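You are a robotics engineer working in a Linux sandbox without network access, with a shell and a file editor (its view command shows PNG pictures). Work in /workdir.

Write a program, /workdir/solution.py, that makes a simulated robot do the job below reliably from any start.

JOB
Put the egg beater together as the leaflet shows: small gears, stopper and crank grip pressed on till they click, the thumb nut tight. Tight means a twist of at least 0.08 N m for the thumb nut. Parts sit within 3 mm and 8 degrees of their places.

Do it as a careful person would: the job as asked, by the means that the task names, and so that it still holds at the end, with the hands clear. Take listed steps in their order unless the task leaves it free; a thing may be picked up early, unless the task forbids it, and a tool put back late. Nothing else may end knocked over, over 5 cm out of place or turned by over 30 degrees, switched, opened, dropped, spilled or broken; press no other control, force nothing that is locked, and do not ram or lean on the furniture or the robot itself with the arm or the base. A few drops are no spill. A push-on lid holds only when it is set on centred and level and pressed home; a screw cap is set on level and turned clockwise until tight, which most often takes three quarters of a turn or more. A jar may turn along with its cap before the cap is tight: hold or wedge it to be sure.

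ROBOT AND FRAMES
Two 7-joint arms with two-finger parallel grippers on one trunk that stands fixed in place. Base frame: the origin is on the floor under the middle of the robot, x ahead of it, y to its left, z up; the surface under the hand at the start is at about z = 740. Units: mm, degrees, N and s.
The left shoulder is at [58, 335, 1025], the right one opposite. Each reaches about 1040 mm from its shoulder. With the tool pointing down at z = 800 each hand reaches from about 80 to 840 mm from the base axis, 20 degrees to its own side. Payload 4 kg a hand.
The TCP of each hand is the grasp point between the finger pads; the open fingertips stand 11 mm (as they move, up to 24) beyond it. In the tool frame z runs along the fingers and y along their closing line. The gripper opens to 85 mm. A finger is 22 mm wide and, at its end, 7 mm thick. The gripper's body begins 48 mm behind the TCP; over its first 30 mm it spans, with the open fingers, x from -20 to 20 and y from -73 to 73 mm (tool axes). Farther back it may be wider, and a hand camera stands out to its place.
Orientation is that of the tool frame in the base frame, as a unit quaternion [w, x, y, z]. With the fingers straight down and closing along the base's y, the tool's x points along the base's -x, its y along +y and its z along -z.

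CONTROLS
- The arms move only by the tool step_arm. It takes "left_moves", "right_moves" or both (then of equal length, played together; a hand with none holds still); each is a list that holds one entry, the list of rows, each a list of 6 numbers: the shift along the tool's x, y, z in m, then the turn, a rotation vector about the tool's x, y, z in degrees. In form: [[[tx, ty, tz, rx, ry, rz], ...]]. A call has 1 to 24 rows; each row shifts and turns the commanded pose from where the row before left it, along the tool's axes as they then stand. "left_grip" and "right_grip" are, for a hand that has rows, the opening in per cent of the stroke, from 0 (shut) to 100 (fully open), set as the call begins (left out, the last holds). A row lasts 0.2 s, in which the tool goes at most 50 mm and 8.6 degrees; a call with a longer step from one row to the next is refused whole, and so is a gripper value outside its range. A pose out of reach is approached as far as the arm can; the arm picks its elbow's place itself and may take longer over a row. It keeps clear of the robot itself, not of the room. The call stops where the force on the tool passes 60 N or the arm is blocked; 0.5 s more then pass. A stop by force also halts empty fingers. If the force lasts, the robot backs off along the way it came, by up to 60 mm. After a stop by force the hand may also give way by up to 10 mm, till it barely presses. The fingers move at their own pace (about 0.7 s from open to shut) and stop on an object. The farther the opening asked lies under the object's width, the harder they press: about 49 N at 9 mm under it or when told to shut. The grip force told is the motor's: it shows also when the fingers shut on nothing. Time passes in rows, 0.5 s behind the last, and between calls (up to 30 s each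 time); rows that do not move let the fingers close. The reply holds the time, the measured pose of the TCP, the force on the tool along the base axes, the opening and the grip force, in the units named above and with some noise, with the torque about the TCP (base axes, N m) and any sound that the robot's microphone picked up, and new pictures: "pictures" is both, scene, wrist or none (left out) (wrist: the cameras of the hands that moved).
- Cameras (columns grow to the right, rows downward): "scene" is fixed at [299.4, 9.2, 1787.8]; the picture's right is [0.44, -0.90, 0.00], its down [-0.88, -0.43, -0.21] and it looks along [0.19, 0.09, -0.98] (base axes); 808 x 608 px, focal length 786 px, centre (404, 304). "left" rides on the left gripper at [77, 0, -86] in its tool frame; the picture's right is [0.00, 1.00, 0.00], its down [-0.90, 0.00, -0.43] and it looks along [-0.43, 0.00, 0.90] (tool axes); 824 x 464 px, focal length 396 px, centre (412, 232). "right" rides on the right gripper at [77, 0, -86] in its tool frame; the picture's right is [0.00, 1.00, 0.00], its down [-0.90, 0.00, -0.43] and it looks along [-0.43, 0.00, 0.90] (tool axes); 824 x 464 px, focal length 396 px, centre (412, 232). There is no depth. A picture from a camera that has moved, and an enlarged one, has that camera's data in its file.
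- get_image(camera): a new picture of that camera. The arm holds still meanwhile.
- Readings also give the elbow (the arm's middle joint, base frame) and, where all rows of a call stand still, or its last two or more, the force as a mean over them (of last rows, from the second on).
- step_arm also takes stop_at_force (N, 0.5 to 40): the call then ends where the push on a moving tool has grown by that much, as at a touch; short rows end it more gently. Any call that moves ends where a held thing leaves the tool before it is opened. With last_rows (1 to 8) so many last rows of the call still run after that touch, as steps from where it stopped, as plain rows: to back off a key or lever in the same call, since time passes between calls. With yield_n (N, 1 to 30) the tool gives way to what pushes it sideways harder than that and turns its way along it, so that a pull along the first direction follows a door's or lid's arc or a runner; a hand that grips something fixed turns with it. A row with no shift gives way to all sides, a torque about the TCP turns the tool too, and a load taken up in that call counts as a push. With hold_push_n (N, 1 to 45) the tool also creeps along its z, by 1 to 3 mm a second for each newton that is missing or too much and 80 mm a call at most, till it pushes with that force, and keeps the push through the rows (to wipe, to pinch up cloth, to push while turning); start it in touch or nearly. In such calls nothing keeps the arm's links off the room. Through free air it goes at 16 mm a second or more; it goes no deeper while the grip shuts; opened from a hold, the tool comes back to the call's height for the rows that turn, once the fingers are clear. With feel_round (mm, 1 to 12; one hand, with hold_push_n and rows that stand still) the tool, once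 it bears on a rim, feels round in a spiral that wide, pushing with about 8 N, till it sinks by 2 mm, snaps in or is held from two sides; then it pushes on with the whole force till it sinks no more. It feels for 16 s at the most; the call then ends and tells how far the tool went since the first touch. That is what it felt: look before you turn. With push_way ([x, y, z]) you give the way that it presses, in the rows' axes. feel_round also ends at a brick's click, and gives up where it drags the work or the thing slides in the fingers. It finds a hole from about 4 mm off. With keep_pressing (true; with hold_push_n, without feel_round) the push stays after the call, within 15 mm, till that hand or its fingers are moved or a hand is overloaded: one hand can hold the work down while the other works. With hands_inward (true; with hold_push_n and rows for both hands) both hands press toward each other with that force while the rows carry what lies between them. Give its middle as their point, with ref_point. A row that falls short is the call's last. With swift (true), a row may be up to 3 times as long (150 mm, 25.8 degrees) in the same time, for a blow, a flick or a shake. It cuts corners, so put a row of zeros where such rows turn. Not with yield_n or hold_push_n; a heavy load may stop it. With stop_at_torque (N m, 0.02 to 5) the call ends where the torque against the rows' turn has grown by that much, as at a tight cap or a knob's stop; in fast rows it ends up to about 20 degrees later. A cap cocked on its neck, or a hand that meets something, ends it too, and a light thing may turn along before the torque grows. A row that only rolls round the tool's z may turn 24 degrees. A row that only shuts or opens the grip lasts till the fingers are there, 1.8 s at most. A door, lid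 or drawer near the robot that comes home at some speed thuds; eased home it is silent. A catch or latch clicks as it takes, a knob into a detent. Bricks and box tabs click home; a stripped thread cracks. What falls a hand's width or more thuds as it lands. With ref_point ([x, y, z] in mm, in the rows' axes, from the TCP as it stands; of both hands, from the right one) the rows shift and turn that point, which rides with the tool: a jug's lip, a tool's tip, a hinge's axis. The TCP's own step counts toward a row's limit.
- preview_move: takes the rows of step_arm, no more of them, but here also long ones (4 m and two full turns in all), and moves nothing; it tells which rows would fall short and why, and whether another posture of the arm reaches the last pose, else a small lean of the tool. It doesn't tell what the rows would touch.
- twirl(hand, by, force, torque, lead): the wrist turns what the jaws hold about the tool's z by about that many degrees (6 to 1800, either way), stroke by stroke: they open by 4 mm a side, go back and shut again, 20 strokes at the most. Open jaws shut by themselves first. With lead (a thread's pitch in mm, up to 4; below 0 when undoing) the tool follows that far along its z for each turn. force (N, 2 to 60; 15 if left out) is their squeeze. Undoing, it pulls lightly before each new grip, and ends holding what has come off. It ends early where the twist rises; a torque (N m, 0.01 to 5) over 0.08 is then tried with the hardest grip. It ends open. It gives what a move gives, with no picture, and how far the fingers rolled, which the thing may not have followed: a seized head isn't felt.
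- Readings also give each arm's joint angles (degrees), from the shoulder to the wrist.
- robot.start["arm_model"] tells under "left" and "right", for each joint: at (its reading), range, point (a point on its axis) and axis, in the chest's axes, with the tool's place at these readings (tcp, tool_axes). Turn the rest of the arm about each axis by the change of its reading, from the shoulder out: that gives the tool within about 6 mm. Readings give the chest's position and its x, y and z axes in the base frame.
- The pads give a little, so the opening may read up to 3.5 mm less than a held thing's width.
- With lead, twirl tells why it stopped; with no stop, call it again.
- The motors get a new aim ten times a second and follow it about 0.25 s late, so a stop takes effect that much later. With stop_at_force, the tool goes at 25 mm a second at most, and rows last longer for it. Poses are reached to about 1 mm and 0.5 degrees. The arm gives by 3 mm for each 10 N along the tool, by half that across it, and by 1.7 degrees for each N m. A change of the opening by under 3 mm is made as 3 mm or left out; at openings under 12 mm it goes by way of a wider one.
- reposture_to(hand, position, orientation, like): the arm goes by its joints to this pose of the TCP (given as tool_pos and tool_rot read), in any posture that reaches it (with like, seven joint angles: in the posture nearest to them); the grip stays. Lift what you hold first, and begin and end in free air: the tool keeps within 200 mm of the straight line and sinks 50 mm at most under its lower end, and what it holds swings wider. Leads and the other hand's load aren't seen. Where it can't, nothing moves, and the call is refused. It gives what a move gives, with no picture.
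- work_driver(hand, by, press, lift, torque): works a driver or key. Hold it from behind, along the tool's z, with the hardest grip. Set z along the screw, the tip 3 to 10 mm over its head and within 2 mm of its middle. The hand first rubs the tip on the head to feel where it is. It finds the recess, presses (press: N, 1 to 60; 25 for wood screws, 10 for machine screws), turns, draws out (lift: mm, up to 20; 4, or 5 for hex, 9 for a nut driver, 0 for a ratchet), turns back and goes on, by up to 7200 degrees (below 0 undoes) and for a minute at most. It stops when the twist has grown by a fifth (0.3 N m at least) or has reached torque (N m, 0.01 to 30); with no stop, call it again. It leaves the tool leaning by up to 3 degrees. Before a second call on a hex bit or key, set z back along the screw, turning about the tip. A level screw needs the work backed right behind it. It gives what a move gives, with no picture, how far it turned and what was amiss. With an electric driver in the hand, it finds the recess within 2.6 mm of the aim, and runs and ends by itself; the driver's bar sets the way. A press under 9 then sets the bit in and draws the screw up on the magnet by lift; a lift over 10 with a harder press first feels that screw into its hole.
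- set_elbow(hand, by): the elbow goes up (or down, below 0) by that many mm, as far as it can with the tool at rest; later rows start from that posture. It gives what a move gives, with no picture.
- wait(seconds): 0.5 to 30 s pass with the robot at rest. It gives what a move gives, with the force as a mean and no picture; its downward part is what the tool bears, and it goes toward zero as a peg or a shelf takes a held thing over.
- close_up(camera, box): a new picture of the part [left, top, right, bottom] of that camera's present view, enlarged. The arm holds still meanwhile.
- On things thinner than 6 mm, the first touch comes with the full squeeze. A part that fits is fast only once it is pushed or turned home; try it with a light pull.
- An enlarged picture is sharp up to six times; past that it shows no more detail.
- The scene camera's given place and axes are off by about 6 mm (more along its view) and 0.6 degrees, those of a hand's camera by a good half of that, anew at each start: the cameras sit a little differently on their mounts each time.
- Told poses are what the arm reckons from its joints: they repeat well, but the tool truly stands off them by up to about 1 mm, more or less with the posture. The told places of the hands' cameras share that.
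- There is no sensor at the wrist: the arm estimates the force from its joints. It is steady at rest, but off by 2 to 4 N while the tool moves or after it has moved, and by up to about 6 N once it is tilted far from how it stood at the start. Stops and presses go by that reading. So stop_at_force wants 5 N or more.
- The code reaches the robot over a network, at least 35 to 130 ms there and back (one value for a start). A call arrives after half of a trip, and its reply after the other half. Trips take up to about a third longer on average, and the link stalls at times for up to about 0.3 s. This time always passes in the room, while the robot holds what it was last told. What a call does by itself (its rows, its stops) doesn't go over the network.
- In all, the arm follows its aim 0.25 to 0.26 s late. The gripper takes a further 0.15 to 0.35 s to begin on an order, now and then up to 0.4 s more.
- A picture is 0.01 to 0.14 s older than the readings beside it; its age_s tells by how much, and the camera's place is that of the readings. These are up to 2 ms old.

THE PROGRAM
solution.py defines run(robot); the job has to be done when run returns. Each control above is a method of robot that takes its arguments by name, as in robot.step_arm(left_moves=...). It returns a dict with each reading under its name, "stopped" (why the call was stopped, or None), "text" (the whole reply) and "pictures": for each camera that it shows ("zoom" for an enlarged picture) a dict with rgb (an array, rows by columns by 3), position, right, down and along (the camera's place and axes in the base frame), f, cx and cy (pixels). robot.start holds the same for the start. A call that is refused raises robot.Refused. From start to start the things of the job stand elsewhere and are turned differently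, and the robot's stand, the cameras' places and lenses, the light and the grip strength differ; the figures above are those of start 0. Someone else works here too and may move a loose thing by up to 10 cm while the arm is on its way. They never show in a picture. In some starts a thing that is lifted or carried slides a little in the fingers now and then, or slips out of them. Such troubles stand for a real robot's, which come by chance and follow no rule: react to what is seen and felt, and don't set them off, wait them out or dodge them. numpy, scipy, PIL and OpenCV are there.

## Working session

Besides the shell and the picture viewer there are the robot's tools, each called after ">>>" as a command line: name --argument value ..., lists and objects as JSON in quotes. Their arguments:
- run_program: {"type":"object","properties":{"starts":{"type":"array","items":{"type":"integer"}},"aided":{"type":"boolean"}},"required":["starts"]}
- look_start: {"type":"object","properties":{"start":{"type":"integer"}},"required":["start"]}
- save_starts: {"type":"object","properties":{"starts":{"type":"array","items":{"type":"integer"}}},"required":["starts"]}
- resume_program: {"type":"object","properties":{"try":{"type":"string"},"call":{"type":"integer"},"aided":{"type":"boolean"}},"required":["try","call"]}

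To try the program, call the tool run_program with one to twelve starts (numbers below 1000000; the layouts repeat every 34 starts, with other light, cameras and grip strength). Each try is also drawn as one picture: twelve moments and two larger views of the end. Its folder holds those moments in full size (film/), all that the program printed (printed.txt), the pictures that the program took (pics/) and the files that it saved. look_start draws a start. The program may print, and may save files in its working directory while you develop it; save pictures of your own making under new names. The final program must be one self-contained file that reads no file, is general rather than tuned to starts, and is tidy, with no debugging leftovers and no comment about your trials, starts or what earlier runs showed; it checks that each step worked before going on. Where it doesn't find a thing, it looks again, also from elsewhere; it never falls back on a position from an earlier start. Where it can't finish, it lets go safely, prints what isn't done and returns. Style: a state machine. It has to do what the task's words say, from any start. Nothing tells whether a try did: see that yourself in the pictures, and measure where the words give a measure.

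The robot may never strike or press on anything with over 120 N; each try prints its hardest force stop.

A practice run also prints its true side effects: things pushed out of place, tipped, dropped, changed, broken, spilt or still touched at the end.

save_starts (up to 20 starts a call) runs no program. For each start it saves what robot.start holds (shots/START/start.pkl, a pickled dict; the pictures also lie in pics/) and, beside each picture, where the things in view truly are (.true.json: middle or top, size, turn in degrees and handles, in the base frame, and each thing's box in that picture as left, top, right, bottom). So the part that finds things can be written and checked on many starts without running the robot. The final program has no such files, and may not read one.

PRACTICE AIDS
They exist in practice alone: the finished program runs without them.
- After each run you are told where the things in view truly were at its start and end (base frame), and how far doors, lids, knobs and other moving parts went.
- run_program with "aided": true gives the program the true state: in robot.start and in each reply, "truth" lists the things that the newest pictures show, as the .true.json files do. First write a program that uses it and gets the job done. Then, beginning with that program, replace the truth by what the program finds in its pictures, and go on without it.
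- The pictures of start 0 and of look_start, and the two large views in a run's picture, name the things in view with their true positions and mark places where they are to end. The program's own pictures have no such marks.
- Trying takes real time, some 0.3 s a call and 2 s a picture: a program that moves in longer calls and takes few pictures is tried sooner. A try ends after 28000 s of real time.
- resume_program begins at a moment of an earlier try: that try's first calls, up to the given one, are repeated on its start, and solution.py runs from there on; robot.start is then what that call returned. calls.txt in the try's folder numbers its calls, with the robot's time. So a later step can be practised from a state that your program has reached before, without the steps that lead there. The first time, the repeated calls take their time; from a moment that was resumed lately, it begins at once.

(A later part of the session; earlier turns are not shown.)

```bash
cd /workdir && cat build.sh && wc -l src/*.py dev/*.py && cat src/10_geometry.py src/20_shapes.py
```

```text
#!/bin/bash
# usage: build.sh [dev files...]
cd /workdir; cat src/*.py "$@" > solution.py; python3 -m py_compile solution.py && wc -l solution.py
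  106 src/10_geometry.py
  194 src/20_shapes.py
  275 src/30_vision.py
  194 src/40_kit.py
   43 src/45_gripper.py
  112 src/50_world.py
  194 src/60_arm.py
  169 src/65_finding.py
   47 src/70_views.py
  178 src/75_planning.py
    9 dev/e1.py
   17 dev/e2.py
   26 dev/e3.py
   27 dev/e4.py
   15 dev/e5.py
    7 dev/fb0.py
   58 dev/lib0.py
    8 dev/log.py
    4 dev/pl.py
   51 dev/shapes0.py
    9 dev/sv.py
   15 dev/t_plan.py
   56 dev/vt.py
 1814 total
import contextlib
import functools
import itertools
import math
from dataclasses import dataclass

import cv2
import numpy as np
from scipy.spatial.transform import Rotation

# ---------------------------------------------------------------------------
# Geometry (mm and degrees)
# ---------------------------------------------------------------------------

UP = np.array([0.0, 0.0, 1.0])


def unit(v):
    v = np.asarray(v, float)
    return v / np.maximum(np.linalg.norm(v, axis=-1, keepdims=True), 1e-12)


def turn(axis, degrees):
    """Rotation matrix about an axis."""
    return Rotation.from_rotvec(unit(axis) * math.radians(degrees)).as_matrix()


def heading(degrees):
    return np.array([math.cos(math.radians(degrees)), math.sin(math.radians(degrees)), 0.0])


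def bearing(v):
    return math.degrees(math.atan2(v[1], v[0]))


def angle_between(a, b):
    return math.degrees(math.acos(np.clip(unit(a) @ unit(b), -1.0, 1.0)))


def wrap(degrees, period=360.0):
    return (degrees + period / 2) % period - period / 2


def frame(z, x_hint=(1.0, 0.0, 0.0)):
    """Rotation matrix with this z axis and its x axis as near to the hint as can be."""
    z = unit(z)
    y = np.cross(z, x_hint)
    if np.linalg.norm(y) < 1e-6:
        y = np.cross(z, (0.3, 1.0, 0.2))
    y = unit(y)
    return np.column_stack([np.cross(y, z), y, z])


class Pose:
    """A rigid placement: position p and rotation R."""

    def __init__(self, p=(0.0, 0.0, 0.0), R=None):
        self.p = np.array(p, float)
        self.R = np.eye(3) if R is None else np.array(R, float)

    def __matmul__(self, other):
        return Pose(self.p + self.R @ other.p, self.R @ other.R)

    def inverse(self):
        return Pose(-self.R.T @ self.p, self.R.T)

    def apply(self, points):
        return np.asarray(points, float) @ self.R.T + self.p

    def local(self, points):
        return (np.asarray(points, float) - self.p) @ self.R

    def shifted(self, offset):
        return Pose(self.p + offset, self.R)

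    def raised(self, mm):
        return self.shifted(UP * mm)

    def nudged(self, step):
        """Shifted by step[:3] and turned about its own origin by the rotation vector step[3:]."""
        return Pose(self.p + step[:3], Rotation.from_rotvec(step[3:]).as_matrix() @ self.R)

    def spun(self, degrees):
        return Pose(self.p, self.R @ turn(UP, degrees))

    def towards(self, other, share):
        vector = Rotation.from_matrix(other.R @ self.R.T).as_rotvec()
        return self.nudged(share * np.concatenate([other.p - self.p, vector]))

    def distance(self, other):
        return float(np.linalg.norm(other.p - self.p))

    def angle(self, other):
        return math.degrees(Rotation.from_matrix(other.R @ self.R.T).magnitude())

    @property
    def axis(self):
        return self.R[:, 2]

    @property
    def tilt(self):
        return angle_between(self.axis, UP)

    @property
    def yaw(self):
        return bearing(self.R[:, 0])


# ---------------------------------------------------------------------------
# Shapes: the edges that a camera sees of a thing, and the solid that hides them
# ---------------------------------------------------------------------------

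def rectangle(half_x, half_y):
    return np.array([(half_x, half_y), (-half_x, half_y), (-half_x, -half_y), (half_x, -half_y)])


def ring(radius, z, count):
    a = (np.arange(count) + 0.5) * 2 * np.pi / count
    return np.column_stack([radius * np.cos(a), radius * np.sin(a), np.full(count, z)])


def box_skin(low, high, spacing):
    """Points all over a box's faces."""
    ticks = [np.linspace(a, b, 1 + math.ceil((b - a) / spacing)) for a, b in zip(low, high)]
    grid = np.stack(np.meshgrid(*ticks), axis=-1).reshape(-1, 3)
    return grid[np.any((grid == low) | (grid == high), axis=1)]


def excess_distance(excess):
    return np.linalg.norm(np.maximum(excess, 0.0), axis=-1) + np.minimum(excess.max(axis=-1), 0.0)


class Shape:
    """A thing's model in its own frame, z along its axis."""

    SIGHT_STEPS = np.concatenate([[0.8, 1.5], np.arange(2.5, 30, 1.5), np.arange(30, 90, 3.0)])

    def __init__(self, spin_period=0.0):
        self.spin_period = spin_period
        self.points = np.zeros((0, 3))
        self.tangents = np.zeros((0, 3))
        self.cones = []
        self.solids = []
        self.hollows = []
        self.boxes = []
        self.drums = []
        self.pieces = []

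    def add_edges(self, points, tangents):
        self.points = np.vstack([self.points, points])
        self.tangents = np.vstack([self.tangents, unit(tangents)])

    def circle(self, radius, z, at=(0.0, 0.0), count=40):
        spokes = ring(1.0, 0.0, count)
        self.add_edges(radius * spokes + (*at, z), np.cross(UP, spokes))

    def line(self, a, b, count):
        a, b = np.array(a, float), np.array(b, float)
        share = (np.arange(count)[:, None] + 0.5) / count
        self.add_edges(a + share * (b - a), np.tile(b - a, (count, 1)))

    def outline(self, corners, z, count):
        for a, b in zip(corners, np.roll(corners, -1, axis=0)):
            self.line((*a, z), (*b, z), count)

    def rounded_outline(self, half_x, half_y, corner, z, count):
        for side in (1, -1):
            self.line((corner - half_x, side * half_y, z), (half_x - corner, side * half_y, z), count)
            self.line((side * half_x, corner - half_y, z), (side * half_x, half_y - corner, z), count)
        spokes = ring(1.0, 0.0, 16)
        middles = np.sign(spokes) * (half_x - corner, half_y - corner, 0.0) + UP * z
        self.add_edges(middles + corner * spokes, np.cross(UP, spokes))

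    def bulk(self, profile, at=(0.0, 0.0)):
        """Room that is taken up round an axis, from (radius, z) pairs in rising z."""
        for (r0, z0), (r1, z1) in zip(profile, profile[1:]):
            if z1 > z0:
                self.drums.append((*at, max(r0, r1), z0, z1))
                self.pieces.append(np.vstack([ring(r0, z0, 16), ring(r1, z1, 16)]) + (*at, 0.0))

    def lathe(self, profile, at=(0.0, 0.0), count=40, rims=None, flank=5):
        """A turned solid from (radius, z) pairs in rising z; rims picks the pairs that show as edges."""
        profile = np.array(profile, float)
        for radius, z in profile if rims is None else profile[list(rims)]:
            self.circle(radius, z, at, count)
        for (r0, z0), (r1, z1) in zip(profile, profile[1:]):
            if z1 - z0 > 2.6:
                self.cones += [(*at, r0 + s * (r1 - r0), z0 + s * (z1 - z0), (r1 - r0) / (z1 - z0))
                               for s in (np.arange(flank) + 0.5) / flank]
        self.bulk(profile, at)
        heights = profile[:, 1] + 1e-6 * np.arange(len(profile))
        self.solids.append(lambda q: np.hypot(q[..., 0] - at[0], q[..., 1] - at[1])
                           < np.interp(q[..., 2], heights, profile[:, 0], 0.0, 0.0) - 0.1)

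    def block(self, low, high, opaque=True):
        low, high = np.array(low, float), np.array(high, float)
        self.boxes.append((low, high))
        self.pieces.append(box_skin(low, high, 25.0))
        if opaque:
            self.solids.append(lambda q: np.all((q > low + 0.1) & (q < high - 0.1), axis=-1))

    def bore(self, radius, z0, z1, at=(0.0, 0.0), count=24, mouths=(0, 1)):
        for mouth in mouths:
            self.circle(radius, (z0, z1)[mouth], at, count)
        self.hollows.append(lambda q: (np.hypot(q[..., 0] - at[0], q[..., 1] - at[1]) < radius + 0.1)
                            & (q[..., 2] > z0 - 0.2) & (q[..., 2] < z1 + 0.2))

    def cog(self, teeth, root, tip, root_width, tip_width, height):
        """A spur gear with a tooth along x."""
        half = np.array([math.asin(root_width / 2 / root), math.asin(tip_width / 2 / tip)])
        angles = np.array([-half[0], -half[1], half[1], half[0]])
        radii = np.array([root, tip, tip, root])
        pitch = 2 * np.pi / teeth
        corners = np.array([(r * math.cos(a + k * pitch), r * math.sin(a + k * pitch))
                            for k in range(teeth) for a, r in zip(angles, radii)])
        self.outline(corners, height, 1)
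        self.outline(corners, 0.0, 1)
        for corner in np.vstack([corners[1::4], corners[2::4]]):
            self.line((*corner, 0.0), (*corner, height), 1)
        self.bulk([(tip, 0.0), (tip, height)])

        def solid(q):
            a = (np.arctan2(q[..., 1], q[..., 0]) + pitch / 2) % pitch - pitch / 2
            return ((np.hypot(q[..., 0], q[..., 1]) < np.interp(a, angles, radii) - 0.2)
                    & (q[..., 2] > 0.1) & (q[..., 2] < height - 0.1))
        self.solids.append(solid)

    def hull(self):
        """Points all over the outside."""
        return np.unique(np.vstack(self.pieces), axis=0)

    def core(self):
        """Points well inside the solid, where a picture shows its colour."""
        ticks = np.linspace(self.hull.min(axis=0), self.hull.max(axis=0), 23).T
        grid = np.stack(np.meshgrid(*ticks), axis=-1).reshape(-1, 3)
        probes = 1.5 * np.vstack([np.eye(3), -np.eye(3)])
        inside = grid[self.contains(grid[:, None] + probes).all(axis=1)]
        return inside[::max(1, len(inside) // 150)]

    def middle(self):
        return (self.hull.min(axis=0) + self.hull.max(axis=0)) / 2

    def radius(self):
        return float(np.linalg.norm(self.hull - self.middle, axis=1).max())

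    def misfit(self, a, b):
        """How far apart two placements of the shape are (mm), and by how much they are turned (degrees)."""
        turned = angle_between(a.axis, b.axis)
        if self.spin_period:
            turned = max(turned, abs(wrap(bearing((a.R.T @ b.R)[:, 0]), self.spin_period)))
        return float(np.linalg.norm(a.apply(self.middle) - b.apply(self.middle))), turned

    def alike(self, a, b, slack):
        apart, turned = self.misfit(a, b)
        return apart < slack and math.radians(turned) * self.radius < slack

    def contains(self, q):
        inside = np.zeros(q.shape[:-1], bool)
        for solid in self.solids:
            inside |= solid(q)
        for hollow in self.hollows:
            inside &= ~hollow(q)
        return inside

    def distance(self, q):
        """How far points are from the room that the thing takes up; below 0 inside it."""
        nearest = np.full(q.shape[:-1], np.inf)
        for low, high in self.boxes:
            nearest = np.minimum(nearest, excess_distance(np.maximum(low - q, q - high)))
        for x, y, radius, z0, z1 in self.drums:
            excess = [np.hypot(q[..., 0] - x, q[..., 1] - y) - radius, np.maximum(z0 - q[..., 2], q[..., 2] - z1)]
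            nearest = np.minimum(nearest, excess_distance(np.stack(excess, axis=-1)))
        return nearest

    def hides(self, points, eye):
        rays = unit(eye - points)
        return self.contains(points[:, None] + self.SIGHT_STEPS[:, None] * rays[:, None]).any(axis=1)

    def edges(self, eye):
        """Creases and the limbs of round flanks for an eye there, and which of them exist."""
        if not self.cones:
            return self.points, self.tangents, np.ones(len(self.points), bool)
        x, y, radius, z, slope = np.tile(np.array(self.cones), (2, 1)).T
        side = np.repeat([1.0, -1.0], len(self.cones))
        cosine = (radius + slope * (eye[2] - z)) / np.maximum(np.hypot(eye[0] - x, eye[1] - y), 1e-6)
        a = np.arctan2(eye[1] - y, eye[0] - x) + side * np.arccos(np.clip(cosine, -1, 1))
        limbs = np.column_stack([x + radius * np.cos(a), y + radius * np.sin(a), z])
        along = unit(np.column_stack([slope * np.cos(a), slope * np.sin(a), np.ones(len(a))]))
        return (np.vstack([self.points, limbs]), np.vstack([self.tangents, along]),
                np.concatenate([np.ones(len(self.points), bool), np.abs(cosine) < 0.9]))

    def contour(self, eye):
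        points, tangents, exist = self.edges(eye)
        seen = exist & ~self.hides(points, eye)
        return points[seen], tangents[seen]
```

```bash
cd /workdir && cat src/30_vision.py src/40_kit.py
```

```text
# ---------------------------------------------------------------------------
# Pictures, and fitting shapes to the edges in them
# ---------------------------------------------------------------------------

DIRECTIONS = 8


def disc(radius):
    return cv2.getStructuringElement(cv2.MORPH_ELLIPSE, (2 * radius + 1, 2 * radius + 1))


class Lens:
    """What has been learnt about one camera: how it really sits, and the tint that it gives to grey."""

    def __init__(self):
        self.mount = Pose()
        self.cast = np.zeros(2)


class View:
    """A picture from a hand's camera."""

    def __init__(self, picture, lens, tool, gap):
        self.rgb = np.ascontiguousarray(picture["rgb"])
        axes = np.column_stack([picture["right"], picture["down"], picture["along"]])
        self.told = Pose(picture["position"], Rotation.from_matrix(axes).as_matrix())
        self.f = float(picture["f"])
        self.centre = np.array([picture["cx"], picture["cy"]], float) - 0.5
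        self.size = np.array(self.rgb.shape[1::-1])
        self.lens, self.tool, self.gap = lens, tool, gap
        self.levels = []
        self.edge_maps = {}

    @property
    def camera(self):
        return self.told @ self.lens.mount

    def project(self, points):
        q = self.camera.local(points)
        return self.centre + self.f * q[..., :2] / np.maximum(q[..., 2:], 1.0)

    def rays(self, pixels):
        flat = (np.asarray(pixels, float) - self.centre) / self.f
        return unit(np.concatenate([flat, np.ones_like(flat[..., :1])], axis=-1) @ self.camera.R.T)

    def on_level(self, pixels, z):
        """Where the pixels' rays meet the level plane at height z."""
        rays, eye = self.rays(pixels), self.camera.p
        return eye + rays * (z - eye[2]) / np.minimum(rays[..., 2:], -1e-3)

    def scale(self, point):
        """Pixels per mm at a point."""
        return self.f / np.maximum(self.camera.local(point)[..., 2], 1.0)

    def frames(self, points, border=3.0):
        pixels = self.project(points)
        return np.all((pixels > border) & (pixels < self.size - 1 - border), axis=-1)

    def fingers_hide(self, points):
        """Whether the camera's own fingers are in the way of each point."""
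        hidden = np.zeros(len(points), bool)
        eye, q = self.tool.local(self.camera.p), self.tool.local(points)
        ray = q - eye
        ray[np.abs(ray) < 1e-9] = 1e-9
        for low, high in finger_blocks(self.gap):
            a, b = (low - eye) / ray, (high - eye) / ray
            enter, leave = np.minimum(a, b).max(axis=1), np.maximum(a, b).min(axis=1)
            hidden |= (enter < leave) & (enter < 1.0) & (leave > 0.0)
        return hidden

    def cover(self, point_sets, grow=0):
        """A mask of the picture's pixels that the convex hulls of some sets of points take up."""
        mask = np.zeros(self.rgb.shape[:2], np.uint8)
        for points in point_sets:
            points = points[self.camera.local(points)[:, 2] > 5.0]
            if len(points) > 2:
                cv2.fillConvexPoly(mask, cv2.convexHull(np.rint(self.project(points)).astype(np.int32)), 1)
        return cv2.dilate(mask, disc(grow)) > 0

    def fingers(self):
        return self.cover([self.tool.apply(box_skin(low, high, 15.0)) for low, high in finger_blocks(self.gap)], 3)

    def raw_tints(self):
        """Per pixel, how much redder and how much yellower it is than it is green and blue."""
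        red, green, blue = cv2.split(cv2.GaussianBlur(np.log(self.rgb.astype(np.float32) + 8.0), (0, 0), 1.0))
        return np.dstack([red - green, green - blue])

    @property
    def tints(self):
        return self.raw_tints - self.lens.cast.astype(np.float32)

    def sample(self, picture, points):
        """A picture's values at those points that are in the frame and not behind the fingers."""
        points = points[self.frames(points)]
        column, row = np.rint(self.project(points[~self.fingers_hide(points)])).astype(int).T
        return picture[row, column]

    def level(self, n):
        """The picture at 1 / 2**n of its size, on a scale that evens out light and shade."""
        if not self.levels:
            self.levels.append(cv2.GaussianBlur(np.log(self.rgb.astype(np.float32) + 30.0), (0, 0), 0.8))
        while len(self.levels) <= n:
            self.levels.append(cv2.pyrDown(self.levels[-1]))
        return self.levels[n]

    def edge_map(self, slack):
        """For each direction, how clearly an edge runs that way within slack (px) of a pixel; and the map's step."""
        n = int(np.clip(math.floor(math.log2(max(slack, 1.0) / 1.5)), 0, 3))
        spread = max(1, round(slack / 2 ** n))
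        if (n, spread) not in self.edge_maps:
            slopes = [cv2.Sobel(self.level(n), cv2.CV_32F, *way, scale=0.25) for way in ((1, 0), (0, 1))]
            dx, dy = (np.dstack([d.mean(axis=2), 1.4 * (d - d.mean(axis=2, keepdims=True))]) for d in slopes)
            xx, yy, xy = (dx * dx).sum(axis=2), (dy * dy).sum(axis=2), (dx * dy).sum(axis=2)
            strength = np.sqrt(np.hypot(xx - yy, 2 * xy))
            strength = strength ** 2 / (strength ** 2 + 0.06 ** 2)
            across = 0.5 * np.arctan2(2 * xy, xx - yy)
            layers = np.stack([cv2.GaussianBlur(
                cv2.dilate(strength * np.sin(across - k * np.pi / DIRECTIONS) ** 12, disc(spread - 1)), (0, 0), 0.8)
                for k in range(DIRECTIONS)])
            layers -= 0.6 * layers.mean(axis=0)
            layers[:, self.fingers[::2 ** n, ::2 ** n]] = np.nan
            self.edge_maps[n, spread] = np.pad(layers, ((0, 0), (1, 1), (1, 1)), constant_values=np.nan)
        return self.edge_maps[n, spread], 2 ** n

    def search(self, pixels, normals, reach):
        """Offset (px) and strength of the most fitting edge along each normal, within reach (px)."""
        n = int(np.clip(math.ceil(math.log2(max(reach, 1.0) / 9.0)), 0, 4))
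        span = int(max(3, math.ceil(reach / 2 ** n)))
        steps = np.arange(-span - 2, span + 3, dtype=np.float32)
        across = np.array([-2.0, -1.0, 0.0, 1.0, 2.0])
        tangents = normals[:, ::-1] * [1, -1]
        grid = (pixels[:, None, None] / 2 ** n + steps[:, None, None] * normals[:, None, None]
                + across[:, None] * tangents[:, None, None]).astype(np.float32)
        strips = cv2.remap(self.level(n), grid.reshape(len(pixels), -1, 2), None, cv2.INTER_LINEAR,
                           borderMode=cv2.BORDER_REPLICATE)
        profile = strips.reshape(len(pixels), len(steps), len(across), 3).mean(axis=2)
        change = profile[:, 2:] - profile[:, :-2]
        grey = change.mean(axis=2, keepdims=True)
        slope = np.sqrt(grey[..., 0] ** 2 + 2.0 * ((change - grey) ** 2).sum(axis=2))
        before, here, after = slope[:, :-2], slope[:, 1:-1], slope[:, 2:]
        merit = np.where((here >= before) & (here > after), here / (here + 0.15), 0.0)
        merit *= np.exp(-0.5 * (steps[2:-2] / (0.7 * span)) ** 2)
        rows, best = np.arange(len(pixels)), merit.argmax(axis=1)
        a, b, c = before[rows, best], here[rows, best], after[rows, best]
        fine = np.clip(0.5 * (a - c) / np.minimum(a - 2 * b + c, -1e-6), -0.5, 0.5)
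        return (steps[2:-2][best] + fine) * 2 ** n, np.where(merit[rows, best] > 0, b, 0.0)


class Matches:
    """A shape's visible edge points in one view, with how far off (mm) the picture's edges lie."""

    FAINT = 0.03

    def __init__(self, view, shape, pose, reach, screens=()):
        camera = view.camera
        points, tangents = shape.contour(pose.local(camera.p))
        points, tangents = pose.apply(points), tangents @ pose.R.T
        planes = np.cross(unit(points - camera.p), tangents)
        keep = view.frames(points) & ~view.fingers_hide(points) & (np.linalg.norm(planes, axis=1) > 0.2)
        for other, place in screens:
            keep &= ~other.hides(place.local(points), place.local(camera.p))
        self.points, self.normals = points[keep], unit(planes[keep])
        self.offsets = self.strengths = np.zeros(0)
        self.pixel = 1.0
        if keep.any():
            flat = (self.normals @ camera.R)[:, :2]
            stretch = view.scale(self.points) / np.linalg.norm(flat, axis=1)
            self.pixel = 1.0 / float(np.median(stretch))
            found, self.strengths = view.search(view.project(self.points), unit(flat), reach / self.pixel)
            self.offsets = found / stretch
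        self.reach = max(reach, 3.0 * self.pixel)

    def weights(self, left=None):
        left = self.offsets if left is None else left
        return (self.strengths / (self.strengths + 3 * self.FAINT) * (self.strengths > self.FAINT / 2)
                / (1.0 + (left / (0.3 * self.reach)) ** 2) ** 2)

    def hits(self, tolerance):
        return (np.abs(self.offsets) < max(tolerance, 1.2 * self.pixel)) & (self.strengths > self.FAINT)


def motion_rows(points, normals, origin):
    """How the edge offsets answer a shift, and a turn about origin."""
    return np.hstack([normals, np.cross(points - origin, normals)])


def fit(shape, pose, views, reaches=(3.0, 2.0, 1.2, 0.7, 0.4, 0.4), level=False, screens=()):
    """Move a shape onto the pictures' edges. With level it keeps its height and its tilt."""
    damping = np.array([0.05, 0.05, 0.02, 5.0, 5.0, 5.0])
    if level:
        damping[2:5] = 1e9
    for reach in reaches:
        found = [Matches(view, shape, pose, reach, screens) for view in views]
        if sum(len(m.points) for m in found) < 12:
            break
        rows = [motion_rows(m.points, m.normals, pose.p) for m in found]
        stacked, offsets = np.vstack(rows), np.concatenate([m.offsets for m in found])
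        step = np.zeros(6)
        for _ in range(3):
            w = np.concatenate([m.weights(m.offsets - r @ step) for m, r in zip(found, rows)])
            step = np.linalg.solve((stacked.T * w) @ stacked + np.diag(damping), (stacked.T * w) @ offsets)
        pose = pose.nudged(step)
    return pose


def agreement(shape, pose, views, tolerance=0.2, screens=()):
    """The share of the shape's visible edges that the pictures bear out."""
    hits = np.concatenate([Matches(view, shape, pose, 3 * tolerance, screens).hits(tolerance)
                           for view in views])
    return float(hits.sum()) / max(len(hits), 30)


def scan(shape, poses, shifts, views, slack, keep=4, screens=()):
    """Try each pose at each shift against the pictures' edges; the best few that differ, best first."""
    ranked = []
    for pose in poses:
        total, seen, most = np.zeros(len(shifts)), np.zeros(len(shifts)), 0
        for view in views:
            eye = view.camera.p
            points, tangents = shape.contour(pose.local(eye))
            every = max(1, len(points) // 90)
            points, tangents = pose.apply(points[::every]), tangents[::every] @ pose.R.T
            for other, place in screens:
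                free = ~other.hides(place.local(points), place.local(eye))
                points, tangents = points[free], tangents[free]
            run = view.project(points + tangents) - view.project(points)
            layer = np.rint(np.arctan2(run[:, 1], run[:, 0]) * DIRECTIONS / np.pi).astype(int) % DIRECTIONS
            layers, step = view.edge_map(slack * float(view.scale(pose.p)))
            x, y, z = (view.camera.local(points).T[:, None] + (shifts @ view.camera.R).T[..., None]).astype(np.float32)
            zoom = view.f / step / np.maximum(z, 1.0)
            column = np.clip(x * zoom + (view.centre[0] / step + 1.5), 0, layers.shape[2] - 1).astype(np.int32)
            row = np.clip(y * zoom + (view.centre[1] / step + 1.5), 0, layers.shape[1] - 1).astype(np.int32)
            answers = layers[layer, row, column]
            total += np.nansum(answers, axis=1)
            seen += np.isfinite(answers).sum(axis=1)
            most = max(most, len(points))
        scores = total / (seen + 0.4 * most + 10)
        for _ in range(max(2, keep // len(poses))):
            best = int(scores.argmax())
            ranked.append((scores[best], pose.shifted(shifts[best])))
            scores[np.linalg.norm(shifts - shifts[best], axis=1) < 4 * slack] = -np.inf
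    found = []
    for _, pose in sorted(ranked, key=lambda item: -item[0]):
        if len(found) < keep and not any(shape.alike(pose, other, 4 * slack) for other in found):
            found.append(pose)
    return found


def level_shifts(reach_x, reach_y, step):
    x, y = (step * np.arange(-round(reach / step), round(reach / step) + 1) for reach in (reach_x, reach_y))
    return np.stack(np.meshgrid(x, y, [0.0]), axis=-1).reshape(-1, 3)


def calibrate(shape, pose, views, reaches=(4.0, 3.0, 2.0, 1.5, 1.0, 1.0, 0.7, 0.7, 0.7)):
    """Correct the mount of the camera that took these views, from one thing seen from several sides."""
    lens = views[0].lens
    damping = np.array([0.01, 0.01, 0.01, 1.0, 1.0, 1.0, 0.05, 0.05, 0.05, 2e3, 2e3, 2e3])
    for reach in reaches:
        found = [Matches(view, shape, pose, reach) for view in views]
        rows = []
        for view, m in zip(views, found):
            camera = view.camera
            own = motion_rows(view.told.local(m.points), m.normals @ view.told.R, view.told.local(camera.p))
            rows.append(np.hstack([motion_rows(m.points, m.normals, pose.p), -own]))
        stacked, offsets = np.vstack(rows), np.concatenate([m.offsets for m in found])
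        step = np.zeros(12)
        for _ in range(3):
            w = np.concatenate([m.weights(m.offsets - r @ step) for m, r in zip(found, rows)])
            step = np.linalg.solve((stacked.T * w) @ stacked + np.diag(damping), (stacked.T * w) @ offsets)
        pose, lens.mount = pose.nudged(step[:6]), lens.mount.nudged(step[6:])
    return pose


# ---------------------------------------------------------------------------
# The kit and what stands round it
# ---------------------------------------------------------------------------

TABLE = 740.0
MAT_THICKNESS = 8.0
MAT = TABLE + MAT_THICKNESS
WHISK_X = 44.0
FILLER = (69.0, -40.0)
CRANK_LENGTH = 58.0


def mat_shape():
    shape = Shape(180)
    shape.rounded_outline(170, 367.5, 20, MAT_THICKNESS, 60)
    shape.block((-170, -367.5, 0), (170, 367.5, MAT_THICKNESS))
    return shape


def leaflet_shape():
    """The leaflet leans back from its foot, which lies along y."""
    shape = Shape(360)
    corners = [(0, -210, 2.4), (0, 210, 2.4), (150, 210, 262), (150, -210, 262)]
    for a, b in zip(corners, corners[1:] + corners[:1]):
        shape.line(a, b, 40)
    for step in range(12):
        shape.block((12.5 * step - 3, -215, 22 * step), (200, 215, 22 * step + 26), opaque=False)
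    return shape


def stand_shape():
    shape = Shape(180)
    shape.outline(rectangle(80, 30), 69, 24)
    shape.outline(rectangle(80, 30), 63.5, 8)
    shape.block((-80, -30, 63.5), (80, 30, 69))
    shape.block((-80, -34, 0), (80, 34, 6))
    for side in (-1, 1):
        shape.bore(21.1, 63.5, 69, (40 * side, 0), 40)
        shape.block((76 * side - 4, -30, 0), (76 * side + 4, 30, 63.5))
    return shape


def tub_shape():
    shape = Shape(180)
    shape.rounded_outline(85, 55, 15, 78.5, 20)
    shape.rounded_outline(82.6, 52.6, 12.6, 78.5, 20)
    shape.rounded_outline(80, 50, 10, 0.3, 20)
    for side in (-1, 1):
        shape.block((-85, 53.7 * side - 1.3, 0), (85, 53.7 * side + 1.3, 80), opaque=False)
        shape.block((83.7 * side - 1.3, -55, 0), (83.7 * side + 1.3, 55, 80), opaque=False)
    return shape


def deck_shape():
    """The origin is the middle of the top face."""
    shape = Shape(360)
    shape.outline(rectangle(87, 60), 0, 24)
    shape.outline(rectangle(87, 60), -4.8, 12)
    shape.block((-87, -60, -4.8), (87, 60, 0))
    shape.block((-80, -50, -11), (80, 50, -4.8), opaque=False)
    for side in (-1, 1):
        shape.bore(21, -4.8, 0, (WHISK_X * side, 0), 40)
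    shape.bore(7.9, -4.8, 0, FILLER, 20)
    shape.lathe([(12, 0), (12, 4)], count=24, flank=2)
    shape.lathe([(7, 4), (7, 30.7), (6, 31.7)], count=20, rims=(1, 2), flank=8)
    shape.lathe([(4, 31.7), (4, 40.7), (3, 41.7)], count=12, rims=(2,), flank=3)
    return shape


def whisk_shape():
    """The origin is under the flange; the stub points along z."""
    shape = Shape()
    shape.lathe([(18.5, -5), (20.35, -3), (20.35, 0), (23.95, 0), (23.95, 3.7)], rims=(0, 1, 3, 4), count=48, flank=2)
    shape.lathe([(4, 3.7), (4, 15), (3, 16)], count=16, rims=(1, 2), flank=6)
    shape.lathe([(1.9, -58), (1.9, -5)], rims=(), flank=20)
    shape.bulk([(6, -62), (17, -52), (17, -25), (8, -12)])
    return shape


def gear_shape():
    shape = Shape(30)
    shape.cog(12, 12.05, 15.64, 3.9, 2.35, 12.4)
    shape.bore(4.4, 0, 12.4, count=32)
    return shape


def stopper_shape():
    shape = Shape()
    shape.lathe([(5.9, 0), (7.6, 1.7), (7.6, 5), (12, 5), (12, 17), (11, 18)], rims=(0, 1, 3, 4))
    return shape


def wheel_shape():
    """The crank points along x."""
    shape = Shape(360)
    shape.cog(26, 28.17, 31.68, 4.3, 2.3, 10.85)
    shape.lathe([(14.9, 10.85), (14.9, 18.9)], flank=2)
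    shape.bore(7.41, 0, 18.9, count=32)
    shape.block((10, -6.7, 14.5), (65.8, 6.7, 18))
    for z in (14.5, 18):
        shape.line((65.8, -6.7, z), (65.8, 6.7, z), 4)
        for y in (-6.7, 6.7):
            shape.line((15, y, z), (65.8, y, z), 12)
    shape.lathe([(4, 18), (4, 31.85), (3, 32.85)], at=(CRANK_LENGTH, 0), count=16, rims=(1, 2), flank=4)
    return shape


def collar_shape():
    shape = Shape()
    shape.lathe([(12.3, 0), (13, 0.7), (13, 6.35), (12.3, 7.05)], rims=(1, 2), flank=3)
    shape.bore(7.5, 0, 7.05, count=40)
    return shape


def nut_shape():
    shape = Shape()
    shape.lathe([(15.05, 0), (15.05, 13.5), (13.05, 15.5)], flank=3)
    shape.bore(4.5, 0, 13, mouths=(0,))
    return shape


def grip_shape():
    """The bored, narrow end is at the origin."""
    shape = Shape()
    shape.lathe([(8.4, 0), (9.03, 0.65), (9.08, 14.7), (10.3, 23.4), (11.52, 32.1), (9.5, 34.1)],
                rims=(1, 4, 5), count=32, flank=6)
    shape.bore(4.36, 0, 15, mouths=(0,))
    return shape


@dataclass(frozen=True, eq=False)
class Hold:
    """A round stretch of a part that the pads can take. They come along the axis to one of some depths."""
    width: float
    span: tuple
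    depths: tuple
    steepest: int = 70
    penalty: float = 0.0
    from_below: bool = False


@dataclass(frozen=True, eq=False)
class Kind:
    """A sort of thing; rests are the tilts at which it lies by itself on a flat top."""
    name: str
    shape: Shape
    colour: str = ""
    rests: tuple = (0,)
    holds: tuple = ()


MAT_KIND = Kind("mat", mat_shape())
LEAFLET = Kind("leaflet", leaflet_shape())
STAND = Kind("whisk stand", stand_shape())
TUB = Kind("tub", tub_shape())
DECK = Kind("deck", deck_shape(), "wood", (0,), (Hold(14, (4, 30), (8,), 40),))
WHISK = Kind("whisk", whisk_shape(), "wood", (79,),
             (Hold(8, (4, 15), (5.2,)),
              Hold(48, (0, 3.7), (-5,), penalty=3.0),
              Hold(48, (0, 3.7), (8.5,), penalty=3.0, from_below=True)))
GEAR = Kind("small gear", gear_shape(), "red", (0,), (Hold(31, (0, 12), (2, 5)),))
STOPPER = Kind("stopper", stopper_shape(), "yellow", (0, 90),
               (Hold(24, (5, 17), (6.6, 10)), Hold(24, (5, 17), (16, 13), penalty=1.0, from_below=True)))
WHEEL = Kind("crank wheel", wheel_shape(), "red", (0,),
             (Hold(30, (11, 19), (12.2,), 40), Hold(63, (0, 11), (2.5, 5), 40, 0.6)))
COLLAR = Kind("collar", collar_shape(), "grey", (0,), (Hold(26, (0.7, 6.4), (1.3, 2.6)),))
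NUT = Kind("thumb nut", nut_shape(), "grey", (0, 90),
           (Hold(30, (0, 13.5), (3, 6)), Hold(30, (0, 13.5), (12, 9), penalty=1.0, from_below=True)))
GRIP = Kind("crank grip", grip_shape(), "wood", (86, 0),
            (Hold(23, (28, 32), (16, 21)), Hold(23, (20, 28), (32.5,), penalty=1.0, from_below=True)))


@dataclass(eq=False)
class Thing:
    kind: Kind
    pose: Pose

    @property
    def shape(self):
        return self.kind.shape

    @property
    def hull(self):
        return self.pose.apply(self.shape.hull)

    @property
    def pieces(self):
        return [self.pose.apply(piece) for piece in self.shape.pieces]

    @property
    def middle(self):
        return self.pose.apply(self.shape.middle)
```

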